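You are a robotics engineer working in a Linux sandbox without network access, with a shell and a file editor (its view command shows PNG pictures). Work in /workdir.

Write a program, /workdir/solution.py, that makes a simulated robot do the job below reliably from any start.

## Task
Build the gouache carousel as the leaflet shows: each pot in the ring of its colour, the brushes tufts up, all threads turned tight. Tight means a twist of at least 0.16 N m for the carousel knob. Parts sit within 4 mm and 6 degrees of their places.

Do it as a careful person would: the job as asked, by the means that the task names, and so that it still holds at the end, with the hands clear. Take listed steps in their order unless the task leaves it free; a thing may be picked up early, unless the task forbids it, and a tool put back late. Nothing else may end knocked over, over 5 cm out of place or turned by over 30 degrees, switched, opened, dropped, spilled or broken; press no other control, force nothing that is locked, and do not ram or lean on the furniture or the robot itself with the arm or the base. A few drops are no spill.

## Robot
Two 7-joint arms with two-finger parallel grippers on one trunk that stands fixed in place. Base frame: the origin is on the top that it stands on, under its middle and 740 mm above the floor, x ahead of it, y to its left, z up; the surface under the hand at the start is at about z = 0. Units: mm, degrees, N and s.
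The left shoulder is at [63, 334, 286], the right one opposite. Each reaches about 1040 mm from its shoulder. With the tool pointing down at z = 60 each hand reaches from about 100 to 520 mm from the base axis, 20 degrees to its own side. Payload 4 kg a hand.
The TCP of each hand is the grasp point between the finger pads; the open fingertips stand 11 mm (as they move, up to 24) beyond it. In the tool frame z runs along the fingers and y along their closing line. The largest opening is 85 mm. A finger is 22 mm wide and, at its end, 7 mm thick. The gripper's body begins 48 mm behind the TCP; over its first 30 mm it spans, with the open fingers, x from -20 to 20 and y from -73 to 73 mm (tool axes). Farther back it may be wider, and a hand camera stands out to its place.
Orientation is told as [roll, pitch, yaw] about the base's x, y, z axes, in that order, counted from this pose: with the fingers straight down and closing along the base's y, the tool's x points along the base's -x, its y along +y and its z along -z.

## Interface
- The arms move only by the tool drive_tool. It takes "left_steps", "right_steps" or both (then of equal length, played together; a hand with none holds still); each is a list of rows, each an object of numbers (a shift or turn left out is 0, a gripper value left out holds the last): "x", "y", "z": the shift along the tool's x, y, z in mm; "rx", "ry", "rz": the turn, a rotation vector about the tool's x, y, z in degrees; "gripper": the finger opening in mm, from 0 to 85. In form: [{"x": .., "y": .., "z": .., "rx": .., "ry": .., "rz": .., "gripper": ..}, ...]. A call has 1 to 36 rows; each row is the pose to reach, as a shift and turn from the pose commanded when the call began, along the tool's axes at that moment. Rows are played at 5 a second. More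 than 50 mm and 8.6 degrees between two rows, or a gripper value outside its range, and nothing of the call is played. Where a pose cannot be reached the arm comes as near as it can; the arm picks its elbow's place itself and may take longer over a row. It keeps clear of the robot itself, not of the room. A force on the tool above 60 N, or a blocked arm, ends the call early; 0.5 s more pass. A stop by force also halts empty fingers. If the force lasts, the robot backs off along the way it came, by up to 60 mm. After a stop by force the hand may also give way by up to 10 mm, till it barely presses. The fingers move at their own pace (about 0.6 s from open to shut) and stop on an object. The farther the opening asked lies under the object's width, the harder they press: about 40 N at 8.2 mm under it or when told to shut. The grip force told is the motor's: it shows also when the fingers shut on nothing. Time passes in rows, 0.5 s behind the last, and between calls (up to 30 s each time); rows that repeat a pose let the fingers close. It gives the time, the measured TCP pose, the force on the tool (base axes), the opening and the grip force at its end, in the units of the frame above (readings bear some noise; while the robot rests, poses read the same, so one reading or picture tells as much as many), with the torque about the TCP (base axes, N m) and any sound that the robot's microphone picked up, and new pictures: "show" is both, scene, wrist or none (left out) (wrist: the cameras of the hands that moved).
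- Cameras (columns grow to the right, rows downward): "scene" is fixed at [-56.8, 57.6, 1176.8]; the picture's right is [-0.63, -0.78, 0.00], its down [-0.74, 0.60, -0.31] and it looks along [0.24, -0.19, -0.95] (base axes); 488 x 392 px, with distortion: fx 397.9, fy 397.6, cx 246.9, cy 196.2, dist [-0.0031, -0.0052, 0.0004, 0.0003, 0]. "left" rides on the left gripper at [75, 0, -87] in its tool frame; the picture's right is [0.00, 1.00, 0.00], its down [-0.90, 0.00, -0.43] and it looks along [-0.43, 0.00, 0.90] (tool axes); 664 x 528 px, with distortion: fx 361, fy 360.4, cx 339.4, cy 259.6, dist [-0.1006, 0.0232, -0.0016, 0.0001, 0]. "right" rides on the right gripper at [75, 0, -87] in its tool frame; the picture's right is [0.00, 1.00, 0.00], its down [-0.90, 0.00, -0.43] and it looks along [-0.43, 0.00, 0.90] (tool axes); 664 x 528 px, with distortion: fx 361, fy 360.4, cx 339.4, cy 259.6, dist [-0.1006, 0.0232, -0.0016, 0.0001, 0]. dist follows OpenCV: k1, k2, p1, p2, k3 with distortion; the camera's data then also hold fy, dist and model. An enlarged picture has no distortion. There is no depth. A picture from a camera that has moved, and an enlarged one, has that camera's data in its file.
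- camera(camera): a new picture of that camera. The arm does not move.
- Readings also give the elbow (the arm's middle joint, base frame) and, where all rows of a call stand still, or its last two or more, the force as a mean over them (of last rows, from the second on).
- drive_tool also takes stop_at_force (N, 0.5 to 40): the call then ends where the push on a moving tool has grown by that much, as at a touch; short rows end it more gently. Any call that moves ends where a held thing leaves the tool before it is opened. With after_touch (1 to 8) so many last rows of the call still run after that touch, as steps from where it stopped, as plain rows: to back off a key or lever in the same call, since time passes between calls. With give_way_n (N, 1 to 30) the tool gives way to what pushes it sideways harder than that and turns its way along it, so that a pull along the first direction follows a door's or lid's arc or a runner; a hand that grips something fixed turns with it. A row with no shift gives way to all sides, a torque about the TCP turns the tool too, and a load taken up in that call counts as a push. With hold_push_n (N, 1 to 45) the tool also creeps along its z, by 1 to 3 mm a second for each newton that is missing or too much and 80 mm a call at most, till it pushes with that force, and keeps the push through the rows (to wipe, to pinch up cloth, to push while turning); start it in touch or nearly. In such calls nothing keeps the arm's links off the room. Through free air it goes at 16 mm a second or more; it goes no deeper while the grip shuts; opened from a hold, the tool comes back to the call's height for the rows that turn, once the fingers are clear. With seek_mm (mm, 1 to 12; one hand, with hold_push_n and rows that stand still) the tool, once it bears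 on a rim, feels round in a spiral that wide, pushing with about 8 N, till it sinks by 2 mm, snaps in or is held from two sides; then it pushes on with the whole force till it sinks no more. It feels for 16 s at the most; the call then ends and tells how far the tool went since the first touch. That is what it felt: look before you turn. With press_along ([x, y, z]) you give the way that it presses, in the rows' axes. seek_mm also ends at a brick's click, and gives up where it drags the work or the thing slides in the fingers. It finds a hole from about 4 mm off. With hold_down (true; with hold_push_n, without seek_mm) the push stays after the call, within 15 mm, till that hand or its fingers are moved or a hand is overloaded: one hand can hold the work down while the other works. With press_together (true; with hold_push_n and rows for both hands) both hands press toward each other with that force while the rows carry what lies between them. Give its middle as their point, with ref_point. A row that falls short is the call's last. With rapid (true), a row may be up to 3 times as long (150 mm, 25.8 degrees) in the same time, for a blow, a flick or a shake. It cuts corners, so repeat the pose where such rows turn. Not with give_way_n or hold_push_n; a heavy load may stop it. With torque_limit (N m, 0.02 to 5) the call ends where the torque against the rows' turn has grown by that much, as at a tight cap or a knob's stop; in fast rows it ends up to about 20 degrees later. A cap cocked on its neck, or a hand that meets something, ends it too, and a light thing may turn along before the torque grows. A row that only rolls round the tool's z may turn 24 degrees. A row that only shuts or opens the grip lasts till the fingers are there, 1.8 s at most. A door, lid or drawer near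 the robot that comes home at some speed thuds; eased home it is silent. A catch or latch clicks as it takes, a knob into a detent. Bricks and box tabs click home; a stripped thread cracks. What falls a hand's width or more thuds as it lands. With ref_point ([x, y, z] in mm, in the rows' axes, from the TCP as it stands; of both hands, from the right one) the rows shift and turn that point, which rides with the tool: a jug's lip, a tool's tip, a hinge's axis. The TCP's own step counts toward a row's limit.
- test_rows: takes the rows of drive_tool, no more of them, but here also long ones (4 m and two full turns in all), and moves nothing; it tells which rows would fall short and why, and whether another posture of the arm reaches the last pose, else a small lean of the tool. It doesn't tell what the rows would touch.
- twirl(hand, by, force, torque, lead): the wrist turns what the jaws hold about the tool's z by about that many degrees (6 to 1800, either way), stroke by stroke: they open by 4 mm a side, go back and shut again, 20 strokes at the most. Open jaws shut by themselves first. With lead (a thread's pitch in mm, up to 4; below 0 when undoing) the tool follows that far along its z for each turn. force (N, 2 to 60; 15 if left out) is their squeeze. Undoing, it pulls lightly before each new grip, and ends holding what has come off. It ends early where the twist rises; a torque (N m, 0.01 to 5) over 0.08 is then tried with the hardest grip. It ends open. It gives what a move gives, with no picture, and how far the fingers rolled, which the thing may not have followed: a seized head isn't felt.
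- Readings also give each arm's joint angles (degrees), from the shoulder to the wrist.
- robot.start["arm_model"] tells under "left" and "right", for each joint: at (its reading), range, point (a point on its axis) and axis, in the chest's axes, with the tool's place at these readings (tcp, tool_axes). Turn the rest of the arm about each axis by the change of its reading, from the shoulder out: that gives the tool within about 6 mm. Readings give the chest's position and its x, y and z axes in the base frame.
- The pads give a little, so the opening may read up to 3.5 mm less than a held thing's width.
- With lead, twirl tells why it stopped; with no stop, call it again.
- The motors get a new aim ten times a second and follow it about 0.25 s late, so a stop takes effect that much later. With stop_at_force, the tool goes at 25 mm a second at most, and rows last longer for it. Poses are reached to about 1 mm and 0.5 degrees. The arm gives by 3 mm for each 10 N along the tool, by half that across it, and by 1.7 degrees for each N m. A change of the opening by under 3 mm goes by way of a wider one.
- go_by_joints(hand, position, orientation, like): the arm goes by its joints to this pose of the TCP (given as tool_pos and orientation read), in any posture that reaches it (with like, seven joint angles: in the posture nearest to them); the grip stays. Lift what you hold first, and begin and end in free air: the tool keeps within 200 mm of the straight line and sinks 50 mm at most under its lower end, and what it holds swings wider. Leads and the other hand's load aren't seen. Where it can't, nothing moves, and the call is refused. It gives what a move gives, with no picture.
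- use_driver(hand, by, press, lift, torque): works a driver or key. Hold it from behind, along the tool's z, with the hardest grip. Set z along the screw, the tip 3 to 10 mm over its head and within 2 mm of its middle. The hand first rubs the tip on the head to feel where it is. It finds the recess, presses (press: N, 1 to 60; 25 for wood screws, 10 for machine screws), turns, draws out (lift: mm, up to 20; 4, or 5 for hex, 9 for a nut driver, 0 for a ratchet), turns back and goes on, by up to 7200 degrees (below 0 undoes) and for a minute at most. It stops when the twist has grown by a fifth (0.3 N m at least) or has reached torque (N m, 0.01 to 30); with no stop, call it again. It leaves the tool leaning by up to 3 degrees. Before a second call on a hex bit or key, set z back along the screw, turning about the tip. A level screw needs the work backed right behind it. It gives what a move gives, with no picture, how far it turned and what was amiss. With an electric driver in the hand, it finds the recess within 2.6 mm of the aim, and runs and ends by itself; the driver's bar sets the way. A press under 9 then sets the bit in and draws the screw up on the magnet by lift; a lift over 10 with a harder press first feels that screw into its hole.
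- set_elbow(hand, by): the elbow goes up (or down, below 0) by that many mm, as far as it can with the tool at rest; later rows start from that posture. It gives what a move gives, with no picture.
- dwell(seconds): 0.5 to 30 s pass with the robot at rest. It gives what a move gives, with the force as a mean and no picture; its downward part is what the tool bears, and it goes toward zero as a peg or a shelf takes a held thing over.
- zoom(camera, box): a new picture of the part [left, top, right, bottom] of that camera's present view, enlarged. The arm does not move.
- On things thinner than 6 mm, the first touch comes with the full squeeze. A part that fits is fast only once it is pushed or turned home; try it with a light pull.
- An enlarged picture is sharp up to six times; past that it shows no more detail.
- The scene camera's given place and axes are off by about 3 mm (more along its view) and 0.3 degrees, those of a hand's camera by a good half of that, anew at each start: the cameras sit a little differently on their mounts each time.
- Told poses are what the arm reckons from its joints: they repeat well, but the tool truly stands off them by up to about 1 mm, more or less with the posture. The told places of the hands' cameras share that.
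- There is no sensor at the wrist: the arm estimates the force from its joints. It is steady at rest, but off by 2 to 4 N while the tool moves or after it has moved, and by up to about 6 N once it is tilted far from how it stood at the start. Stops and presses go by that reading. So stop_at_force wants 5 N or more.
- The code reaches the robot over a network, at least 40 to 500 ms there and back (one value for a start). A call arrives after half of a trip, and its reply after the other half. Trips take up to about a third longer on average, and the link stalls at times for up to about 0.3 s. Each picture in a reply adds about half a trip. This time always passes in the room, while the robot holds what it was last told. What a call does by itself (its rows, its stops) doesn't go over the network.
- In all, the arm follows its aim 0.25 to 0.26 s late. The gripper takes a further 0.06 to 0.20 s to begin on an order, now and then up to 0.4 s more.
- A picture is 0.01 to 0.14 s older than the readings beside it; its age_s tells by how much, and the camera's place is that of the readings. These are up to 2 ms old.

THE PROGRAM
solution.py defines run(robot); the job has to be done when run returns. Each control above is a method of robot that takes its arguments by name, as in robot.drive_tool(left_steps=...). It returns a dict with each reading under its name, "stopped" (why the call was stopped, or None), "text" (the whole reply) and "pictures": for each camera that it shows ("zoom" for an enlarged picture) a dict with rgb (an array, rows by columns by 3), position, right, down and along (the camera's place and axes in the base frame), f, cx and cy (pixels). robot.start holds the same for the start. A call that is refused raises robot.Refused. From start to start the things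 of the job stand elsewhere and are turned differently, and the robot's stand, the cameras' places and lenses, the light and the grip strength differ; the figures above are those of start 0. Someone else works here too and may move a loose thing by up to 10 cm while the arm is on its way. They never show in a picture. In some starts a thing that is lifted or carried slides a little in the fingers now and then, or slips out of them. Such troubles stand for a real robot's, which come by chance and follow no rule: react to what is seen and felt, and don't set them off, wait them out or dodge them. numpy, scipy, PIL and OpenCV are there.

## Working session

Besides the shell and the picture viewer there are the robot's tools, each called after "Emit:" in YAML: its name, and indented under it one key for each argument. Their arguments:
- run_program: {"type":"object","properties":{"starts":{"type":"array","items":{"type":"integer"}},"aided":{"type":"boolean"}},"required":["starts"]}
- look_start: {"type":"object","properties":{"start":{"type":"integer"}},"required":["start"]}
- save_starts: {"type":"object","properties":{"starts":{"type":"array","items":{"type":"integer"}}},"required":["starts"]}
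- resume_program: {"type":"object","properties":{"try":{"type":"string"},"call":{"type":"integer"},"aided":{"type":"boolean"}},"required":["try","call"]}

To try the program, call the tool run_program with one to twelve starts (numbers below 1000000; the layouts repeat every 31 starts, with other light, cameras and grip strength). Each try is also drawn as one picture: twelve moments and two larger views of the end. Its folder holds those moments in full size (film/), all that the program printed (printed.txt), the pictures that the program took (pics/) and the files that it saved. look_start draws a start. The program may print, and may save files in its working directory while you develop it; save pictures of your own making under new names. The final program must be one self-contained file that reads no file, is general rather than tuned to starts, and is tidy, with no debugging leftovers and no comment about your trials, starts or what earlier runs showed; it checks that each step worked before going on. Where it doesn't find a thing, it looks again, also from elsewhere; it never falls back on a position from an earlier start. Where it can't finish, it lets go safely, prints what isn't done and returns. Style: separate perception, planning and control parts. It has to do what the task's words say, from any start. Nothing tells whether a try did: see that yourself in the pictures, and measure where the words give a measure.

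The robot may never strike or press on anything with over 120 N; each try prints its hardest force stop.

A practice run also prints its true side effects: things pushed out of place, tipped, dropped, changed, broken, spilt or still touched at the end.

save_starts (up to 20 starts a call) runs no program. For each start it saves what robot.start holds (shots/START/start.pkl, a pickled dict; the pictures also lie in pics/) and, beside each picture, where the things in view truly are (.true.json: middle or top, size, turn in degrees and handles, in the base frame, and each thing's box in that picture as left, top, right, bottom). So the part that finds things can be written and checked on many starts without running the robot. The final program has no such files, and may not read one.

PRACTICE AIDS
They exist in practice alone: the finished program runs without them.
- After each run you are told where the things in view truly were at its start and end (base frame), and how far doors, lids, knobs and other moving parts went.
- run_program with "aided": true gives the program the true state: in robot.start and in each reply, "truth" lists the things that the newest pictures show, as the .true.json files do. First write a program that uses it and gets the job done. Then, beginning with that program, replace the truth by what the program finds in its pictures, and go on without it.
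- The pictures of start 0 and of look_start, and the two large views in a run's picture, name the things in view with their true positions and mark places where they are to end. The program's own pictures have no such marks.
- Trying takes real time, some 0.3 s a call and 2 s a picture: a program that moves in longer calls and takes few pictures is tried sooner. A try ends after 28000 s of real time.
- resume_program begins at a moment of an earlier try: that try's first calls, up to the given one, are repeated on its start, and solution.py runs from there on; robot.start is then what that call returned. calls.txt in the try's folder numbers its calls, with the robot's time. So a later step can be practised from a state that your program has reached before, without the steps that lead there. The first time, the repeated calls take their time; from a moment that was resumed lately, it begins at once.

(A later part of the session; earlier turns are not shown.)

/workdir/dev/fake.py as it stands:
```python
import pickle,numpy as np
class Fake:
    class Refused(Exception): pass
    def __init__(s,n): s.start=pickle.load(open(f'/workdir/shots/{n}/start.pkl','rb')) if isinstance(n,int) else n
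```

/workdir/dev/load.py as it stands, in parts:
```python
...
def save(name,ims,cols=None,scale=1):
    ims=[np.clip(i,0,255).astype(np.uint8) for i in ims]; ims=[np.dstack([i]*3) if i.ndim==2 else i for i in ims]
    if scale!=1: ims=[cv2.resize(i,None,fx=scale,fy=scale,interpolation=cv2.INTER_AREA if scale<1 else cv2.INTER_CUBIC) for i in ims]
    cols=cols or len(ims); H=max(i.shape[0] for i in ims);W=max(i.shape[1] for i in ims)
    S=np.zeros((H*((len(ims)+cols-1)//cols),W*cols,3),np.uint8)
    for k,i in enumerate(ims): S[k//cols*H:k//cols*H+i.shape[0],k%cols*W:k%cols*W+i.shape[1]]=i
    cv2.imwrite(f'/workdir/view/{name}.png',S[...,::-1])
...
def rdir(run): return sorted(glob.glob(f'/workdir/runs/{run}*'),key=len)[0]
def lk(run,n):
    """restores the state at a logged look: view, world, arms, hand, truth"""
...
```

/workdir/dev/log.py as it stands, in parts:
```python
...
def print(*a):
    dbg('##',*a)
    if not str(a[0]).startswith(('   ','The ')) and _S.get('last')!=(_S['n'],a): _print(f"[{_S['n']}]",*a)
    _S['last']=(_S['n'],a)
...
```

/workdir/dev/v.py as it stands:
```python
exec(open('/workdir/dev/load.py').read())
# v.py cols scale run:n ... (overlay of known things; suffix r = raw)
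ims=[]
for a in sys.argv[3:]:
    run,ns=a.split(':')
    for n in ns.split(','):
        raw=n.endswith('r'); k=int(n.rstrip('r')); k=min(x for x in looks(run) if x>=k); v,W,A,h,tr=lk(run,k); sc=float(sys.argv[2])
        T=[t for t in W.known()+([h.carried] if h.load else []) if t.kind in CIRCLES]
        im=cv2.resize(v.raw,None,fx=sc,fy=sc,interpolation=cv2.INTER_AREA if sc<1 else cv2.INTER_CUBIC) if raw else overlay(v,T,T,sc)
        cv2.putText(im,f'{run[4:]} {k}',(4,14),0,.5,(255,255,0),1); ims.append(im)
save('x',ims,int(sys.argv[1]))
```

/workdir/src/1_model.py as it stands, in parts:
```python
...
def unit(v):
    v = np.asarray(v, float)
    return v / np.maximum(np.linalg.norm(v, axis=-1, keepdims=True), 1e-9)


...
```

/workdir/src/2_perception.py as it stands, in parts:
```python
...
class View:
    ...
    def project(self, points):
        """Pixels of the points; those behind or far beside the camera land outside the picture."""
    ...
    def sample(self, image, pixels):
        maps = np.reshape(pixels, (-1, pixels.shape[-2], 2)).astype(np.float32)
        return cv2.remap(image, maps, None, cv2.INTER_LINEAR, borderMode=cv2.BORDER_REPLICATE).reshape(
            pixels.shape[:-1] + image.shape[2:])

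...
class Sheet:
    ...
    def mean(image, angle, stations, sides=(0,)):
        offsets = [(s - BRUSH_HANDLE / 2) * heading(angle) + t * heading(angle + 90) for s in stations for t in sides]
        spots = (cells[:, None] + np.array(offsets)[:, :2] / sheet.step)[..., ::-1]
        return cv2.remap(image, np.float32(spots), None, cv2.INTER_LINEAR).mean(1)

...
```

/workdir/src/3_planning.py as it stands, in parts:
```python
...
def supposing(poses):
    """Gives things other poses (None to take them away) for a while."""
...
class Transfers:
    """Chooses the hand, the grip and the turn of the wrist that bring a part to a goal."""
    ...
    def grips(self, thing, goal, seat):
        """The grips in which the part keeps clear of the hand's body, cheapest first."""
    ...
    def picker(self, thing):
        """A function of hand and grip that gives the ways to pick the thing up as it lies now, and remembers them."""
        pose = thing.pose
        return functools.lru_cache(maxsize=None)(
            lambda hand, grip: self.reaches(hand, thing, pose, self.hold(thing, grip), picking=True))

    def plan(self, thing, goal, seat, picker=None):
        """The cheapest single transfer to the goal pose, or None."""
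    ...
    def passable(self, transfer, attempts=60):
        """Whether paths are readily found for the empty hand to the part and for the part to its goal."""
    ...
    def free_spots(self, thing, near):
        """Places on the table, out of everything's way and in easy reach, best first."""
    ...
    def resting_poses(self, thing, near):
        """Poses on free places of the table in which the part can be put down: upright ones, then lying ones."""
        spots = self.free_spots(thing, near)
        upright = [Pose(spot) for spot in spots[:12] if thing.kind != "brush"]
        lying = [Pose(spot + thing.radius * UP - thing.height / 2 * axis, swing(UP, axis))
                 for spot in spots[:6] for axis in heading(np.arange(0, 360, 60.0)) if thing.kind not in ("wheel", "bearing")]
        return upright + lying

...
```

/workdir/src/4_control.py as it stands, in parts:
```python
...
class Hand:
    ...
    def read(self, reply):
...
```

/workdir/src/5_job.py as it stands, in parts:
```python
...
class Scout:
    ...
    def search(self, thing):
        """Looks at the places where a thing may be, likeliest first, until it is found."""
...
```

Emit:
run_program:
  starts: [3,10,18,21]
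  aided: true

```text
start 3: the program ran to its end; ended at 1973 s after 831 calls; force stops 0; side effects: none; picture: runs/015_start3/film.png
truly, at the start (base frame, mm): bearing ring middle [184.0, -38.0, 5.0], turned 161.0 degrees; paint wheel middle [480.0, 136.0, 25.0], turned 123.0 degrees; small lemon gouache pot middle [380.0, -416.0, 20.0], turned 76.0 degrees; small gold gouache pot middle [280.0, -431.0, 20.0], turned 117.0 degrees; small orange gouache pot middle [271.0, -591.0, 20.0], turned 178.0 degrees; small scarlet gouache pot middle [157.0, -417.0, 20.0], turned -52.0 degrees; small cobalt gouache pot middle [393.0, -211.0, 20.0], turned 179.0 degrees; small turquoise gouache pot middle [216.0, -282.0, 20.0], turned -33.0 degrees; small green gouache pot middle [284.0, -287.0, 20.0], turned 175.0 degrees; small umber gouache pot middle [158.0, -110.0, 20.0], turned 82.0 degrees; small black gouache pot middle [10.0, -198.0, 20.0], turned -16.0 degrees; small white gouache pot middle [149.0, -303.0, 20.0], turned -10.0 degrees; rinsing cup middle [450.0, -592.0, 20.0], turned -93.0 degrees; rinsing cup middle [333.0, -347.0, 20.0], turned 9.0 degrees; gouache brush middle [71.0, 143.0, 16.0], turned 12.0 degrees; gouache brush middle [108.0, 151.0, 16.0], turned 12.0 degrees
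truly, at the end (base frame, mm): paint wheel middle [285.0, -165.0, 49.0], turned -1.0 degrees; small lemon gouache pot middle [287.0, -59.0, 50.0], turned 137.0 degrees; small gold gouache pot middle [340.0, -73.0, 50.0], turned -153.0 degrees; small orange gouache pot middle [379.0, -113.0, 50.0], turned -83.0 degrees; small scarlet gouache pot middle [392.0, -166.0, 50.0], turned 18.0 degrees; small rose gouache pot middle [377.0, -220.0, 50.0], turned 122.0 degrees; small violet gouache pot middle [337.0, -258.0, 50.0], turned -45.0 degrees; small cobalt gouache pot middle [284.0, -271.0, 50.0], turned 169.0 degrees; small turquoise gouache pot middle [231.0, -256.0, 50.0], turned -81.0 degrees; small green gouache pot middle [193.0, -216.0, 50.0], turned -146.0 degrees; small umber gouache pot middle [180.0, -163.0, 50.0], turned 81.0 degrees; small black gouache pot middle [195.0, -110.0, 50.0], turned -46.0 degrees; small white gouache pot middle [234.0, -73.0, 50.0], turned -40.0 degrees; rinsing cup middle [328.0, -195.0, 50.0], turned -43.0 degrees; rinsing cup middle [242.0, -193.0, 50.0], turned 74.0 degrees; gouache brush middle [249.0, -120.0, 119.0], turned 99.0 degrees
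[52] DROP bearing ring at [ 253. -132.  121.]
[55] Trouble: the bearing ring slipped out of the fingers
[185] DROP knob at [ 290. -168.  147.]
[188] Trouble: the knob slipped out of the fingers
[305] DROP rinsing cup at [ 314. -342.  126.]
[308] Trouble: the rinsing cup slipped out of the fingers
[451] DROP turquoise pot at [ 304. -463.  125.]
[454] Trouble: the turquoise pot slipped out of the fingers
[516] DROP violet pot at [ 165. -435.  123.]
[519] Trouble: the violet pot slipped out of the fingers
[699] Trouble: the brush stopped 38.2 mm short of its place
[705] Trouble: the brush stopped 37.7 mm short of its place
[711] Trouble: the brush stopped 37.8 mm short of its place
[712] Trouble: the brush does not go into its place
[739] Trouble: go_by_joints was refused: it found no way there; nothing moved
calls 831 t 1973.1 cpu 168

start 10: the program ran to its end; ended at 2044 s after 797 calls; force stops 0; side effects: none; picture: runs/015_start10/film.png
truly, at the start (base frame, mm): bearing ring middle [118.0, 114.0, 5.0], turned -138.0 degrees; paint wheel middle [519.0, 301.0, 25.0], turned -62.0 degrees; small lemon gouache pot middle [371.0, -264.0, 20.0], turned 4.0 degrees; small gold gouache pot middle [59.0, -131.0, 20.0], turned -17.0 degrees; small orange gouache pot middle [459.0, -254.0, 20.0], turned 18.0 degrees; small scarlet gouache pot middle [233.0, 108.0, 20.0], turned 100.0 degrees; small rose gouache pot middle [172.0, -235.0, 20.0], turned 168.0 degrees; small cobalt gouache pot middle [458.0, -27.0, 20.0], turned -87.0 degrees; small turquoise gouache pot middle [397.0, -505.0, 20.0], turned 115.0 degrees; small green gouache pot middle [336.0, -442.0, 20.0], turned 161.0 degrees; small umber gouache pot middle [309.0, -142.0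, 20.0], turned -35.0 degrees; small black gouache pot middle [146.0, -108.0, 20.0], turned -134.0 degrees; small white gouache pot middle [265.0, -432.0, 20.0], turned 84.0 degrees; rinsing cup middle [232.0, -305.0, 20.0], turned 7.0 degrees; rinsing cup middle [198.0, -37.0, 20.0], turned 159.0 degrees; gouache brush middle [180.0, 312.0, 16.0], turned 20.0 degrees
truly, at the end (base frame, mm): paint wheel middle [335.0, -15.0, 49.0], turned 1.0 degrees; small lemon gouache pot middle [334.0, 91.0, 50.0], turned 24.0 degrees; small gold gouache pot middle [387.0, 77.0, 50.0], turned 25.0 degrees; small orange gouache pot middle [426.0, 40.0, 50.0], turned 81.0 degrees; small scarlet gouache pot middle [441.0, -14.0, 50.0], turned 111.0 degrees; small rose gouache pot middle [427.0, -67.0, 50.0], turned -152.0 degrees; small violet gouache pot middle [389.0, -106.0, 50.0], turned -47.0 degrees; small cobalt gouache pot middle [336.0, -121.0, 50.0], turned -96.0 degrees; small turquoise gouache pot middle [283.0, -108.0, 50.0], turned 155.0 degrees; small green gouache pot middle [244.0, -69.0, 50.0], turned -109.0 degrees; small umber gouache pot middle [229.0, -17.0, 50.0], turned -7.0 degrees; small black gouache pot middle [243.0, 36.0, 50.0], turned -133.0 degrees; small white gouache pot middle [280.0, 76.0, 50.0], turned 174.0 degrees; rinsing cup middle [293.0, -46.0, 50.0], turned -31.0 degrees; rinsing cup middle [378.0, -45.0, 50.0], turned -169.0 degrees; gouache brush middle [295.0, 27.0, 119.0], turned -159.0 degrees
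[46] Trouble: the bearing ring is not where it was
[64] Trouble: the bearing ring is not where it was
[82] Trouble: the fingers shut to 44 mm on the bearing ring
[97] Trouble: the bearing ring is not where it was
[117] DROP bearing ring at [318.  -1. 123.]
[120] Trouble: the bearing ring slipped out of the fingers
[196] DROP umber pot at [ 304. -145.  123.]
[199] Trouble: the umber pot slipped out of the fingers
[264] DROP knob at [ 401. -120.  132.]
[267] Trouble: the knob slipped out of the fingers
[423] DROP orange pot at [ 501. -107.  124.]
[426] Trouble: the orange pot slipped out of the fingers
[516] DROP turquoise pot at [ 339. -291.  122.]
[519] Trouble: the turquoise pot slipped out of the fingers
[707] Trouble: the brush was not seen clearly in the hand
calls 797 t 2043.5 cpu 190

start 18: the program ran to its end; ended at 1652 s after 699 calls; force stops 0; side effects: none; picture: runs/015_start18/film.png
truly, at the start (base frame, mm): bearing ring middle [94.0, 141.0, 5.0], turned -119.0 degrees; paint wheel middle [501.0, 410.0, 25.0], turned 107.0 degrees; small gold gouache pot middle [399.0, -440.0, 20.0], turned -170.0 degrees; small orange gouache pot middle [425.0, -262.0, 20.0], turned -105.0 degrees; small scarlet gouache pot middle [407.0, -191.0, 20.0], turned 73.0 degrees; small rose gouache pot middle [520.0, -370.0, 20.0], turned 17.0 degrees; small violet gouache pot middle [243.0, -363.0, 20.0], turned -3.0 degrees; small cobalt gouache pot middle [142.0, 49.0, 20.0], turned 110.0 degrees; small turquoise gouache pot middle [473.0, -47.0, 20.0], turned -154.0 degrees; small green gouache pot middle [446.0, -328.0, 20.0], turned -10.0 degrees; small umber gouache pot middle [211.0, -243.0, 20.0], turned -98.0 degrees; small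 black gouache pot middle [196.0, 137.0, 20.0], turned -177.0 degrees; small white gouache pot middle [234.0, -71.0, 20.0], turned -86.0 degrees; rinsing cup middle [401.0, 202.0, 20.0], turned 80.0 degrees; rinsing cup middle [394.0, -73.0, 20.0], turned 26.0 degrees; gouache brush middle [176.0, 272.0, 16.0], turned -3.0 degrees
truly, at the end (base frame, mm): paint wheel middle [335.0, 85.0, 49.0], turned -2.0 degrees; small lemon gouache pot middle [339.0, 192.0, 50.0], turned -60.0 degrees; small gold gouache pot middle [392.0, 176.0, 50.0], turned -81.0 degrees; small orange gouache pot middle [429.0, 136.0, 50.0], turned -67.0 degrees; small scarlet gouache pot middle [442.0, 82.0, 50.0], turned 102.0 degrees; small rose gouache pot middle [426.0, 29.0, 50.0], turned 43.0 degrees; small violet gouache pot middle [385.0, -8.0, 50.0], turned 12.0 degrees; small cobalt gouache pot middle [332.0, -20.0, 50.0], turned 79.0 degrees; small turquoise gouache pot middle [280.0, -4.0, 50.0], turned -135.0 degrees; small green gouache pot middle [242.0, 36.0, 50.0], turned 65.0 degrees; small umber gouache pot middle [230.0, 89.0, 50.0], turned -79.0 degrees; small black gouache pot middle [245.0, 142.0, 50.0], turned 176.0 degrees; small white gouache pot middle [286.0, 179.0, 50.0], turned -78.0 degrees; rinsing cup middle [292.0, 58.0, 50.0], turned 79.0 degrees; rinsing cup middle [377.0, 54.0, 50.0], turned 34.0 degrees; gouache brush middle [374.0, 128.0, 119.0], turned -62.0 degrees
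[53] DROP bearing ring at [105. 132. 111.]
[56] Trouble: the bearing ring slipped out of the fingers
[143] Trouble: there is no room to put the brush down
[144] DROP brush at [297. 328. 101.]
[147] Trouble: the brush slipped out of the fingers
[169] Trouble: the wheel slipped out of the fingers
[335] Trouble: the lemon pot is not where it was
[418] DROP violet pot at [ 283. -313.  127.]
[421] Trouble: the violet pot slipped out of the fingers
[444] Trouble: the violet pot slipped out of the fingers
[487] DROP rose pot at [ 503. -250.  123.]
[490] Trouble: the rose pot slipped out of the fingers
[595] DROP green pot at [ 364. -168.  123.]
[598] Trouble: the green pot slipped out of the fingers
calls 699 t 1651.5 cpu 155

start 21: the program ran to its end; ended at 1558 s after 691 calls; force stops 0; side effects: none; picture: runs/015_start21/film.png
truly, at the start (base frame, mm): bearing ring middle [27.0, 178.0, 5.0], turned -110.0 degrees; paint wheel middle [522.0, 396.0, 25.0], turned -6.0 degrees; small lemon gouache pot middle [111.0, -199.0, 20.0], turned 102.0 degrees; small gold gouache pot middle [291.0, -166.0, 20.0], turned 58.0 degrees; small orange gouache pot middle [218.0, 11.0, 20.0], turned 38.0 degrees; small scarlet gouache pot middle [483.0, -84.0, 20.0], turned -92.0 degrees; small rose gouache pot middle [386.0, -406.0, 20.0], turned 82.0 degrees; small violet gouache pot middle [109.0, 55.0, 20.0], turned 149.0 degrees; small cobalt gouache pot middle [524.0, -372.0, 20.0], turned 148.0 degrees; small turquoise gouache pot middle [148.0, -103.0, 20.0], turned -104.0 degrees; small green gouache pot middle [377.0, -154.0, 20.0], turned -19.0 degrees; small umber gouache pot middle [461.0, 125.0, 20.0], turned 67.0 degrees; small black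 gouache pot middle [410.0, -84.0, 20.0], turned 54.0 degrees; small white gouache pot middle [348.0, -92.0, 20.0], turned 172.0 degrees; rinsing cup middle [261.0, -92.0, 20.0], turned -11.0 degrees; rinsing cup middle [352.0, -251.0, 20.0], turned 106.0 degrees
truly, at the end (base frame, mm): paint wheel middle [335.0, 35.0, 49.0], turned 2.0 degrees; small lemon gouache pot middle [331.0, 141.0, 50.0], turned 113.0 degrees; small gold gouache pot middle [385.0, 130.0, 50.0], turned 99.0 degrees; small orange gouache pot middle [425.0, 92.0, 50.0], turned 19.0 degrees; small scarlet gouache pot middle [441.0, 39.0, 50.0], turned -119.0 degrees; small rose gouache pot middle [429.0, -14.0, 50.0], turned 99.0 degrees; small violet gouache pot middle [391.0, -54.0, 50.0], turned 119.0 degrees; small cobalt gouache pot middle [339.0, -70.0, 50.0], turned -162.0 degrees; small turquoise gouache pot middle [285.0, -59.0, 50.0], turned -83.0 degrees; small green gouache pot middle [246.0, -21.0, 50.0], turned 1.0 degrees; small umber gouache pot middle [230.0, 31.0, 50.0], turned 24.0 degrees; small black gouache pot middle [242.0, 86.0, 50.0], turned 81.0 degrees; small white gouache pot middle [278.0, 125.0, 50.0], turned -180.0 degrees; rinsing cup middle [294.0, 4.0, 50.0], turned 66.0 degrees; rinsing cup middle [379.0, 6.0, 50.0], turned 128.0 degrees; gouache brush middle [371.0, 81.0, 119.0], turned 48.0 degrees
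[69] Trouble: the rinsing cup slipped out of the fingers
[182] DROP knob at [ 297. -269.  129.]
[185] Trouble: the knob slipped out of the fingers
[279] DROP scarlet pot at [442.  32. 120.]
[282] Trouble: the scarlet pot slipped out of the fingers
[447] DROP rose pot at [ 407. -210.  123.]
[450] Trouble: the rose pot slipped out of the fingers
[539] DROP umber pot at [178. 100. 121.]
[542] Trouble: the umber pot slipped out of the fingers
[605] DROP brush at [343. 246. 144.]
[608] Trouble: the brush slipped out of the fingers
[632] Trouble: go_by_joints was refused: it found no way there; nothing moved
[682] Trouble: there is no way to bring the brush to its place
[682] Going on without the brush: a step failed again and again
[685] Trouble: there is no way to bring the brush to its place
[685] Going on without the brush: a step failed again and again
[687] Trouble: there is no way to bring the brush to its place
[687] Going on without the brush: a step failed again and again
[691] Not done: the brush is not in its place
calls 691 t 1557.8 cpu 195
```

```bash
cd /workdir; cat > dev/ev.py <<'E'
import sys,re
run,a,b=sys.argv[1],int(sys.argv[2]),int(sys.argv[3]); pat=sys.argv[4] if len(sys.argv)>4 else '##|recognise|refine|lose|choose|REFUSED|fit_in|seated|stopped'
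for l in open(f'/workdir/runs/{run}/log.txt'):
    m=re.match(r'\[(\d+) ',l)
    if m and a<=int(m.group(1))<=b and re.search(pat,l): print(re.sub(r' +',' ',l.rstrip())[:215])
E
python3 dev/ev.py 015_start21 604 691 '##|recognise|lose|choose|REFUSED|stopped|cpu'; OMP_NUM_THREADS=1 python3 dev/v.py 3 0.75 015_start21:610r,620r,683
```

```text
[605 1299s] ## DROP brush at [343. 246. 144.]
[608 1304s] ## Trouble: the brush slipped out of the fingers
[616 1317s] recognise brush n1 at [366.65 226.1 4.18] -> mid [350.82 219.5 12.1 ] axis [0.88 0.46 0.11] merit 1.33 lead 0.52 truth []
[617 1321s] go_by r -> [318.7, 120.9, 330.3] e[-0.1 -0.5 0.3][ 0.1 -0.2 0. ] F [0.2, 0.5, -0.2] Tz -0.17 w 85.2 0.0 cpu1.2
[619 1324s] recognise brush n2 at [350.82 219.5 12.1 ] -> mid [350.05 219.08 5.21] axis [ 0.89 0.46 -0.01] merit 1.38 lead 0.58 truth []
[620 1328s] go_by r -> [248.1, -0.5, 449.9] e[-0.7 -0.6 -0.1][ 0.1 -0.3 0. ] F [-1.6, -0.9, 0.2] Tz -0.14 w 85.2 0.1 cpu1.7
[622 1332s] recognise brush n3 at [350.05 219.08 5.21] -> mid [350.06 219.19 5.4 ] axis [ 0.89 0.47 -0. ] merit 1.39 lead 0.53 truth []
[622 1332s] choose cost 58 lean 36/55 opening 21.4
[622 1332s] ## The left hand takes the brush to: tube 0
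[623 1342s] drive l 2x{'gripper': 21.4} -> [409.1, 169.6, 150.6] e[-0.1 0.2 0.1][-0.1 -0.2 0. ] F [-2.0, 0.8, 1.1] Tz -0.15 w 21.1 0.1 cpu8.8
[629 1357s] lose brush [253.04 315.06 16. ] pick
[632 1360s] go_by_joints REFUSED it found no way there; nothing moved
[632 1360s] ## Trouble: go_by_joints was refused: it found no way there; nothing moved
[643 1377s] choose cost 56 lean 10/80 opening 21.4
[643 1377s] ## The left hand takes the brush to: tube 0
[644 1381s] drive l 2x{'gripper': 21.4} -> [437.6, 405.6, 89.9] e[-0.1 0. -0.6][0.2 0.1 0.2] F [-1.0, -0.4, -1.5] Tz 0.03 w 21.1 0.1 cpu2.4
[651 1400s] lose brush [433.39 399.45 4.2 ] pick
[663 1427s] choose cost 57 lean 32/65 opening 21.4
[663 1427s] ## The left hand takes the brush to: tube 1
[664 1430s] drive l 2x{'gripper': 21.4} -> [384.0, 137.3, 122.9] e[-0.5 -0.5 0.1][-0.1 0.1 0.1] F [-0.3, 1.0, -3.1] Tz 0.12 w 22.1 0.0 cpu2.2
[670 1440s] lose brush [215.17 308.34 16. ] pick
[682 1465s] ## Trouble: there is no way to bring the brush to its place
[682 1465s] ## Trouble: there is no way to bring the brush to its place
[682 1465s] ## Trouble: there is no way to bring the brush to its place
[682 1465s] ## Trouble: there is no way to bring the brush to its place
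[682 1465s] ## Trouble: there is no way to bring the brush to its place
[682 1465s] ## Trouble: there is no way to bring the brush to its place
[682 1465s] ## Trouble: there is no way to bring the brush to its place
[682 1465s] ## Trouble: there is no way to bring the brush to its place
[682 1465s] ## Trouble: there is no way to bring the brush to its place
[682 1465s] ## Trouble: there is no way to bring the brush to its place
[682 1465s] ## Going on without the brush: a step failed again and again
[683 1489s] drive l 2x{'gripper': 85.0} -> [402.5, 137.1, 138.4] e[ 0.1 0. -0. ][ 0.1 -0.1 -0.2] F [-1.0, -0.4, -2.3] Tz -0.03 w 84.7 0.1 cpu22.7
[685 1492s] ## Trouble: there is no way to bring the brush to its place
[685 1492s] ## Trouble: there is no way to bring the brush to its place
[685 1492s] ## Trouble: there is no way to bring the brush to its place
[685 1492s] ## Trouble: there is no way to bring the brush to its place
[685 1492s] ## Trouble: there is no way to bring the brush to its place
[685 1492s] ## Trouble: there is no way to bring the brush to its place
[685 1492s] ## Trouble: there is no way to bring the brush to its place
[685 1492s] ## Trouble: there is no way to bring the brush to its place
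[685 1492s] ## Trouble: there is no way to bring the brush to its place
[685 1492s] ## Trouble: there is no way to bring the brush to its place
[685 1492s] ## Going on without the brush: a step failed again and again
[686 1520s] go_by r -> [340.3, -25.2, 206.6] e[ 0.5 0.3 -0.3][-0.1 0.2 -0.2] F [-0.7, 0.1, -0.3] Tz 0.0 w 85.2 0.1 cpu26.8
[687 1520s] ## Trouble: there is no way to bring the brush to its place
[687 1520s] ## Trouble: there is no way to bring the brush to its place
[687 1520s] ## Trouble: there is no way to bring the brush to its place
[687 1520s] ## Trouble: there is no way to bring the brush to its place
[687 1520s] ## Trouble: there is no way to bring the brush to its place
[687 1520s] ## Trouble: there is no way to bring the brush to its place
[687 1520s] ## Trouble: there is no way to bring the brush to its place
[687 1520s] ## Trouble: there is no way to bring the brush to its place
[687 1520s] ## Trouble: there is no way to bring the brush to its place
[687 1520s] ## Trouble: there is no way to bring the brush to its place
[687 1520s] ## Going on without the brush: a step failed again and again
[688 1547s] go_by r -> [340.2, -25.2, 206.9] e[ 0.4 0.4 -0.2][ 0. 0.1 -0.2] F [-0.8, 0.2, 1.0] Tz -0.03 w 85.2 0.0 cpu26.1
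[690 1556s] go_by l -> [580.3, 328.7, 330.3] e[ 0.2 -0.3 0.2][ 0.2 -0. -0.1] F [-2.2, -0.1, -1.0] Tz -0.08 w 84.7 0.1 cpu4.2
[691 1558s] ## Not done: the brush is not in its place
```

View /workdir/view/x.png

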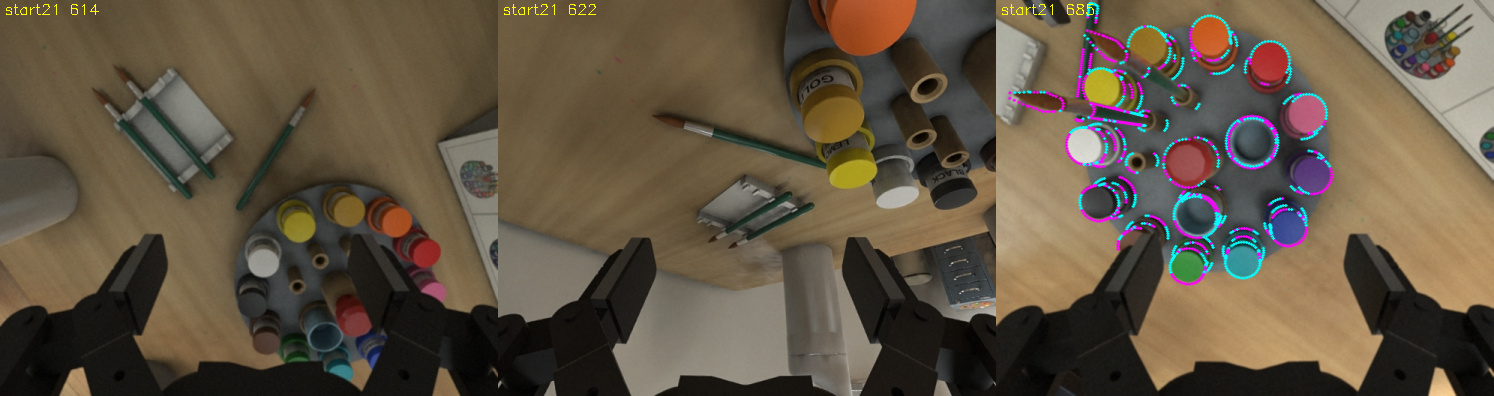

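```bash
cd /workdir && cat > dev/t30.py <<'E'
exec(open('/workdir/dev/load.py').read())
v,W,A,h,tr=lk('015_start21',685); T=Transfers(A.room,A.paths)
b=[b for b in W.brushes if b.seat is None][0]; print(b.pose.p,b.pose.axis,W.wheel.pose.p,W.rack.pose.p)
pk=T.picker(b)
for seat,goal in (('tube 2',T.goal(b,'tube 2')),(None,b.pose)):
    ok=[(g,hh.side,len(pk(hh,g)[1]),round(pk(hh,g)[1].min())) for g in T.grips(b,goal,seat) for hh in A.hands if len(pk(hh,g)[1])]
    print(seat,len(T.grips(b,goal,seat)),len(ok)); [print('  ',o) for o in ok[:8]]
rests=T.resting_poses(b,b.middle); print(len(rests),T.free_spots(b,b.middle)[:6])
for r in rests[:12]:
    t=T.plan(b,r,None,pk); print(r.p,r.axis,t and (round(t.cost),t.hand.side,T.passable(t)),end=' ')
    with supposing({b:r}): t=T.plan(b,T.goal(b,'tube 2'),'tube 2'); print(t and round(t.cost))
E
OMP_NUM_THREADS=1 python3 dev/t30.py; python3 dev/ev.py 015_start21 628 633 . ; python3 dev/ev.py 015_start3 736 740 .
```

```text
[271.82 177.3    4.2 ] [ 0.88  0.47 -0.  ] [334.46  35.18  24.76] [269.27 227.54   0.  ]
tube 2 192 0
None 432 0
36 [array([435., 325.,   0.]), array([435., 425.,   0.]), array([510., 375.,   0.]), array([560., 450.,   0.]), array([360., 475.,   0.]), array([585., 325.,   0.])]
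[345.5 325.    4.2] [1. 0. 0.] None 61
[390.25 247.49   4.2 ] [0.5  0.87 0.  ] None 62
[479.75 247.49   4.2 ] [-0.5   0.87  0.  ] None 64
[524.5 325.    4.2] [-1.  0.  0.] None None
[479.75 402.51   4.2 ] [-0.5  -0.87  0.  ] None 75
[390.25 402.51   4.2 ] [ 0.5  -0.87  0.  ] None 68
[345.5 425.    4.2] [1. 0. 0.] None 63
[390.25 347.49   4.2 ] [0.5  0.87 0.  ] None 62
[479.75 347.49   4.2 ] [-0.5   0.87  0.  ] None 63
[524.5 425.    4.2] [-1.  0.  0.] None 67
[479.75 502.51   4.2 ] [-0.5  -0.87  0.  ] None 77
[390.25 502.51   4.2 ] [ 0.5  -0.87  0.  ] None 69
[628 1355s] drive l 9x{'x': -20.8, 'y': -0.9, 'z': 29.3, 'ry': 0.2, 'rz': -0.2} stop_at_force=6.0 -> [255.0, 322.0, 34.9] e[-0.4 0.2 0.2][ 0.2 -0.1 -0. ] F [-1.4, 1.3, 0.4] Tz 0.18 w 21.1 0.0
[629 1357s] drive l 3x{} -> [255.0, 322.0, 34.9] e[-0.4 0.2 0.2][-0.2 -0. 0. ] F [-0.7, 1.7, -0.8] Tz -0.05 w 8.9 28.4
[629 1357s] lose brush [253.04 315.06 16. ] pick
[630 1358s] drive l 5x{'x': 12.1, 'z': -15.9, 'rx': 0.1, 'ry': -0.3, 'rz': 0.2} stop_at_force=25.0 -> [258.9, 322.1, 54.0] e[-0.1 0.3 -0.3][-0.1 -0. 0.2] F [-1.3, 1.6, -2.3] Tz 0.17 w 8.9 28.5
[631 1360s] drive l 5x{'x': 49.0, 'y': 0.3, 'z': -70.1, 'rx': -0.1, 'ry': 0.1, 'rz': 0.2} -> [273.4, 324.2, 138.3] e[ 0.1 -0.1 -0.2][ 0.1 -0.2 -0.1] F [-0.5, 0.0, -1.4] Tz -0.03 w 8.9 28.5
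[632 1360s] go_by_joints REFUSED it found no way there; nothing moved
[632 1360s] ## Trouble: go_by_joints was refused: it found no way there; nothing moved
[633 1363s] go_by l -> [438.6, 405.3, 90.3] e[ 0.4 -0.3 -0.1][-0.2 0. 0.3] F [-1.9, -0.3, -1.4] Tz 0.12 w 8.9 28.8
[736 1746s] drive l 6x{'x': -3.7, 'z': -20.1, 'rx': 0.2, 'ry': -0.2, 'rz': 0.1} stop_at_force=25.0 -> [302.8, 125.8, 47.8] e[-0.1 0.1 0.3][ 0.2 -0.2 -0. ] F [-0.8, -1.5, -1.3] Tz -0.06 w 8.8 22.9
[737 1748s] drive l 5x{'x': -14.3, 'y': -0.4, 'z': -83.6, 'rx': -0.2, 'rz': 0.1} -> [304.0, 125.8, 132.6] e[ 0.3 -0.3 0.3][-0. 0.1 0.1] F [-0.2, -0.2, -1.6] Tz 0.09 w 8.8 23.1
[738 1757s] go_by r -> [562.2, -194.1, 329.7] e[ 0.2 0.1 -0.2][-0. 0.2 0.2] F [2.9, -0.9, -0.7] Tz 0.18 w 84.8 0.1
[739 1757s] go_by_joints REFUSED it found no way there; nothing moved
[739 1757s] ## Trouble: go_by_joints was refused: it found no way there; nothing moved
[740 1759s] go_by l -> [355.2, 175.7, 94.2] e[0.4 0.7 0.1][0.1 0. 0.4] F [-2.1, -0.3, -1.9] Tz 0.17 w 8.8 22.2
```

```bash
cd /workdir && grep -n "^ *63[0-3]\b" runs/015_start21/calls.txt | cut -c1-400; grep -n "^ *73[7-9]\b" runs/015_start3/calls.txt | cut -c1-400; tail -3 runs/015_start3/calls.txt | cut -c1-300; python3 dev/ev.py 015_start3 680 760 '##|recognise|lose|choose|REFUSED|stopped in|fit_in|track' | cut -c1-170; OMP_NUM_THREADS=1 python3 dev/v.py 3 0.75 015_start3:694,697,703 015_start10:707,707r,46
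```

```text
630:630 1358.4 s drive_tool
631:631 1359.9 s drive_tool
632:632 1362.8 s go_by_joints
633:633 1363.6 s drive_tool
737:737 1747.7 s drive_tool
738:738 1756.9 s go_by_joints
739:739 1758.6 s go_by_joints
828 1965.2 s drive_tool
829 1971.4 s go_by_joints
830 1973.1 s go_by_joints
[684 1650s] lose brush [108.56 150.54 16. ] pick
[695 1673s] fit_in_hand sup 0.81 d [ 1.36 -0.27 -7.69] rot [-0.02 4.79 0.04] hold [56.22 -0.27 43.67]
[695 1673s] track base [ 285.8 -164.89 -0.42] wheel yaw -0.55 axis [-0.17 0.1 ]
[697 1676s] fit_in_hand sup 0.73 d [-0.14 0.05 -2.58] rot [-0.02 1.7 0.07] hold [56.07 -0.22 41.08]
[697 1676s] track base [ 285.86 -164.4 -0.23] wheel yaw -0.52 axis [-0.06 0.07]
[699 1679s] drive r 21x{'x': 36.8, 'y': -0.4, 'z': 11.5, 'rx': 0.2, 'ry': 0.1} stop_at_force=6.0 -> [320.8, -99.6, 134.1] e[0. 0. 0.][0. 0. 0.] F [2.0, -1.1, -0.2] Tz -0.
[699 1679s] TEXT right joints allow a turn about the tool's z of: [240.0, -170.0] | stopped in row 4 (right hand): the force on the tool changed by as much as was asked; 
[699 1679s] ## Trouble: the brush stopped 38.2 mm short of its place
[701 1681s] fit_in_hand sup 0.81 d [ 0.6 -0.01 -0.4 ] rot [ 0.03 -0.01 -0.09] hold [56.67 -0.23 40.69]
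[701 1681s] track base [ 285.65 -164.7 -0.33] wheel yaw -0.75 axis [-0.14 0.04]
[703 1684s] fit_in_hand sup 0.81 d [-0.23 -0.05 1.07] rot [ 0.02 -0.6 -0.07] hold [56.44 -0.29 41.76]
[703 1684s] track base [ 285.45 -164.79 -0.39] wheel yaw -0.83 axis [-0.12 0.06]
[705 1686s] drive r 21x{'x': 36.6, 'y': 0.4, 'z': 12.9, 'rx': 0.2, 'ry': 0.2, 'rz': 0.3} stop_at_force=6.0 -> [319.8, -99.4, 134.3] e[0. 0. 0.][0. 0. 0.] F [2.6, -0.6, 0.
[705 1686s] TEXT right joints allow a turn about the tool's z of: [240.0, -170.0] | stopped in row 4 (right hand): the force on the tool changed by as much as was asked; 
[705 1686s] ## Trouble: the brush stopped 37.7 mm short of its place
[707 1689s] fit_in_hand sup 0.85 d [-0.08 -0.02 0.61] rot [ 0.01 -0.37 -0.03] hold [56.36 -0.31 42.37]
[707 1689s] track base [ 285.72 -164.8 -0.36] wheel yaw -0.86 axis [-0.14 0.05]
[709 1691s] fit_in_hand sup 0.89 d [ 0.18 0.01 -0.9 ] rot [ 0.01 0.51 -0.03] hold [56.54 -0.29 41.47]
[709 1691s] track base [ 285.78 -164.84 -0.34] wheel yaw -0.83 axis [-0.15 0.02]
[711 1694s] drive r 21x{'x': 36.4, 'y': 0.5, 'z': 12.2, 'rx': 0.3, 'ry': 0.1, 'rz': -0.2} stop_at_force=6.0 -> [319.7, -99.9, 134.5] e[0. 0. 0.][0. 0. 0.] F [1.3, 0.3, 0.
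[711 1694s] TEXT right joints allow a turn about the tool's z of: [240.0, -170.0] | stopped in row 4 (right hand): the force on the tool changed by as much as was asked; 
[711 1694s] ## Trouble: the brush stopped 37.8 mm short of its place
[712 1695s] ## Trouble: the brush does not go into its place
[718 1710s] fit_in_hand sup 0.87 d [-0.56 -0.13 2.79] rot [-0. -1.6 0.01] hold [55.99 -0.43 44.27]
[720 1713s] fit_in_hand sup 0.95 d [-0.69 -0.15 4.32] rot [ 0.04 -2.65 -0.1 ] hold [55.29 -0.58 48.59]
[728 1727s] track base [ 285.69 -165.01 -0.4 ] wheel yaw -1.07 axis [-0.04 -0.08]
[728 1727s] choose cost 54 lean 10/80 opening 21.4
[728 1727s] ## The left hand takes the brush to: tube 1
[735 1744s] lose brush [308.74 125.95 4.2 ] pick
[739 1757s] go_by_joints REFUSED it found no way there; nothing moved
[739 1757s] ## Trouble: go_by_joints was refused: it found no way there; nothing moved
[741 1760s] fit_in_hand sup 0.72 d [-0.98 0.45 0.8 ] rot [-0.03 -0.41 -0.16] hold [-80.11 0.45 37.7 ]
[743 1762s] fit_in_hand sup 0.85 d [-0.03 0.04 0.02] rot [-0.01 -0.01 -0.04] hold [-80.14 0.49 37.72]
[750 1774s] track base [ 285.61 -164.15 -0.1 ] wheel yaw -0.72 axis [ 0.01 -0.1 ]
[750 1774s] choose cost 78 lean 10/80 opening 21.4
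[750 1774s] ## The right hand takes the brush to: tube 1
[758 1795s] lose brush [361.97 175.77 4.2 ] pick
```

View /workdir/view/x.png

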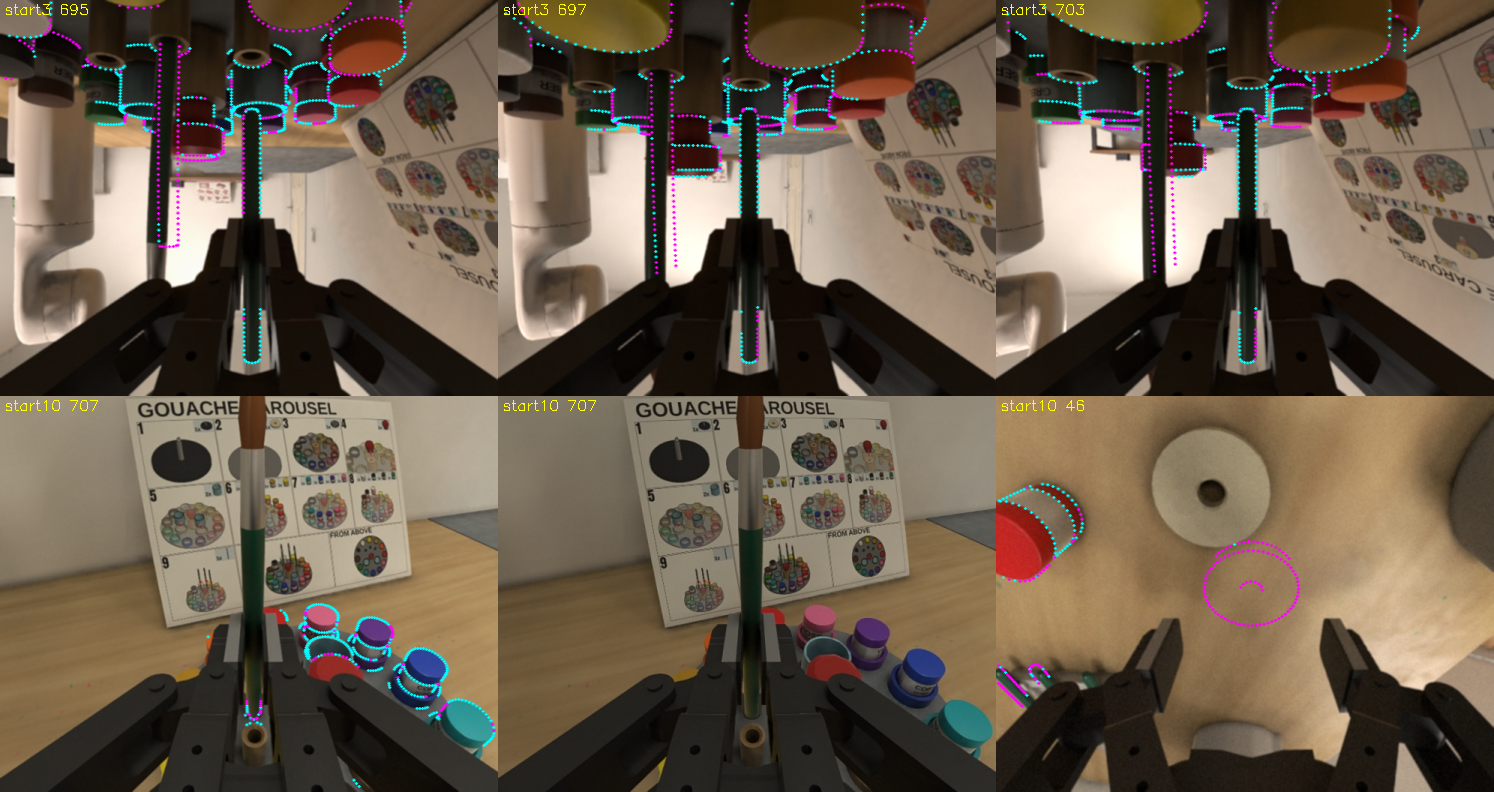

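```bash
cd /workdir && cat > dev/t31.py <<'E'
exec(open('/workdir/dev/load.py').read())
import re
S=np.arange(-3,182,1.0); strips=[]; rows=[]
for run in ('012_start4','014_start15','014_start1','014_start7','015_start3','015_start10','015_start18'):
    L=open(rdir(run)+'/log.txt').read().split('\n'); ns=[]; arm=False
    for l in L:
        if 'takes the brush' in l: arm=True
        if arm and 'fit_in_hand' in l: ns.append(int(l[1:].split()[0])); arm=False
    for n in ns:
        v,W,A,h,tr=lk(run,n); b=h.carried; eye=v.pose.p
        side=unit(np.cross(b.pose.axis,eye-b.middle)); T=np.arange(-8,8.01,.1)
        P=b.pose.p+S[:,None,None]*b.pose.axis+T[None,:,None]*side
        px=v.project(P); im=v.sample(np.float32(v.raw),px); lin=v.sample(v.linear,px)
        g=np.linalg.norm(lin[:,2:]-lin[:,:-2],axis=2); t=T[1:-1]; out=[]
        for a,c in ((8,25),(25,45),(45,62),(108,122),(130,148)):
            m=(S>=a)&(S<c)&(px[:,80]>2).all(1)&(px[:,80,1]<526); gg=g[m].mean(0) if m.sum()>5 else None
            if gg is None: out.append(np.nan); continue
            lo=t[(t<-2.8)&(t>-5.8)][gg[(t<-2.8)&(t>-5.8)].argmax()]; hi=t[(t>2.8)&(t<5.8)][gg[(t>2.8)&(t<5.8)].argmax()]; out.append((hi-lo)/2)
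        print(run,n,h.load[1].p.round(),np.round(out,2))
        strips.append(cv2.resize(im*(170/np.percentile(im,90)),(64,185*4),interpolation=cv2.INTER_LINEAR))
S_=np.hstack(strips)
for s in (0,126,152,179): S_[int((s+3.5)*4),::6]=(255,0,255)
save('x',[S_])
E
OMP_NUM_THREADS=1 python3 dev/t31.py
```

```text
012_start4 396 [-77.  -0.  63.] [4.5  4.5  4.7  4.45 4.15]
012_start4 418 [-76.   0.  63.] [4.45 5.25 4.7  4.5  4.15]
012_start4 455 [-76.  -0.  64.] [5.35 5.45 4.7  4.45 4.1 ]
014_start15 469 [76.  0. 56.] [3.85 4.35 4.4  4.35 3.75]
014_start15 493 [75.  0. 57.] [3.95 4.35 4.4  4.3  3.75]
014_start1 454 [-76.   0.  64.] [5.2  5.3  4.7  4.9  3.95]
014_start1 473 [-76.  -0.  63.] [4.65 4.95 4.85 4.45 4.15]
014_start1 496 [-76.   0.  64.] [4.5  5.55 4.9  4.45 4.05]
014_start7 481 [-76.   0.  64.] [4.9  4.55 4.5  4.6  4.  ]
014_start7 501 [-76.  -0.  64.] [4.9  5.25 4.6  4.45 4.2 ]
014_start7 522 [67.  0. 70.] [4.4 4.5 4.4 4.5 4.1]
015_start3 668 [-86.  -0.  33.] [3.9  4.15 5.05 4.5  3.95]
015_start3 695 [55.  0. 51.] [4.4  4.45 4.45 4.55 4.05]
015_start3 741 [-79.  -0.  37.] [5.15 5.4  4.9  4.4  3.15]
015_start3 764 [-78.   0.  38.] [4.4  5.45 5.1  4.45 3.65]
015_start3 786 [71. -0. 60.] [4.25 4.5  4.45 4.55 3.85]
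015_start10 707 [-69.  -0.  30.] [5.2  5.3  4.85 4.45 4.05]
015_start10 734 [72.  0. 60.] [4.05 4.55 4.6  4.3  3.95]
015_start10 758 [-79.   0.  37.] [4.05 4.25 5.1  4.4  4.05]
015_start10 778 [-79.  -0.  37.] [4.7  4.7  4.85 4.45 4.15]
015_start18 191 [-1. -0. 49.] [4.2  4.1  5.75  nan  nan]
015_start18 641 [72. -0. 59.] [4.2  4.35 4.4  4.45 3.45]
015_start18 661 [-94.   0.  37.] [4.45 4.95 5.15 4.4  3.6 ]
015_start18 682 [-98.  -0.  41.] [4.5  4.6  5.25 4.5  4.1 ]
```

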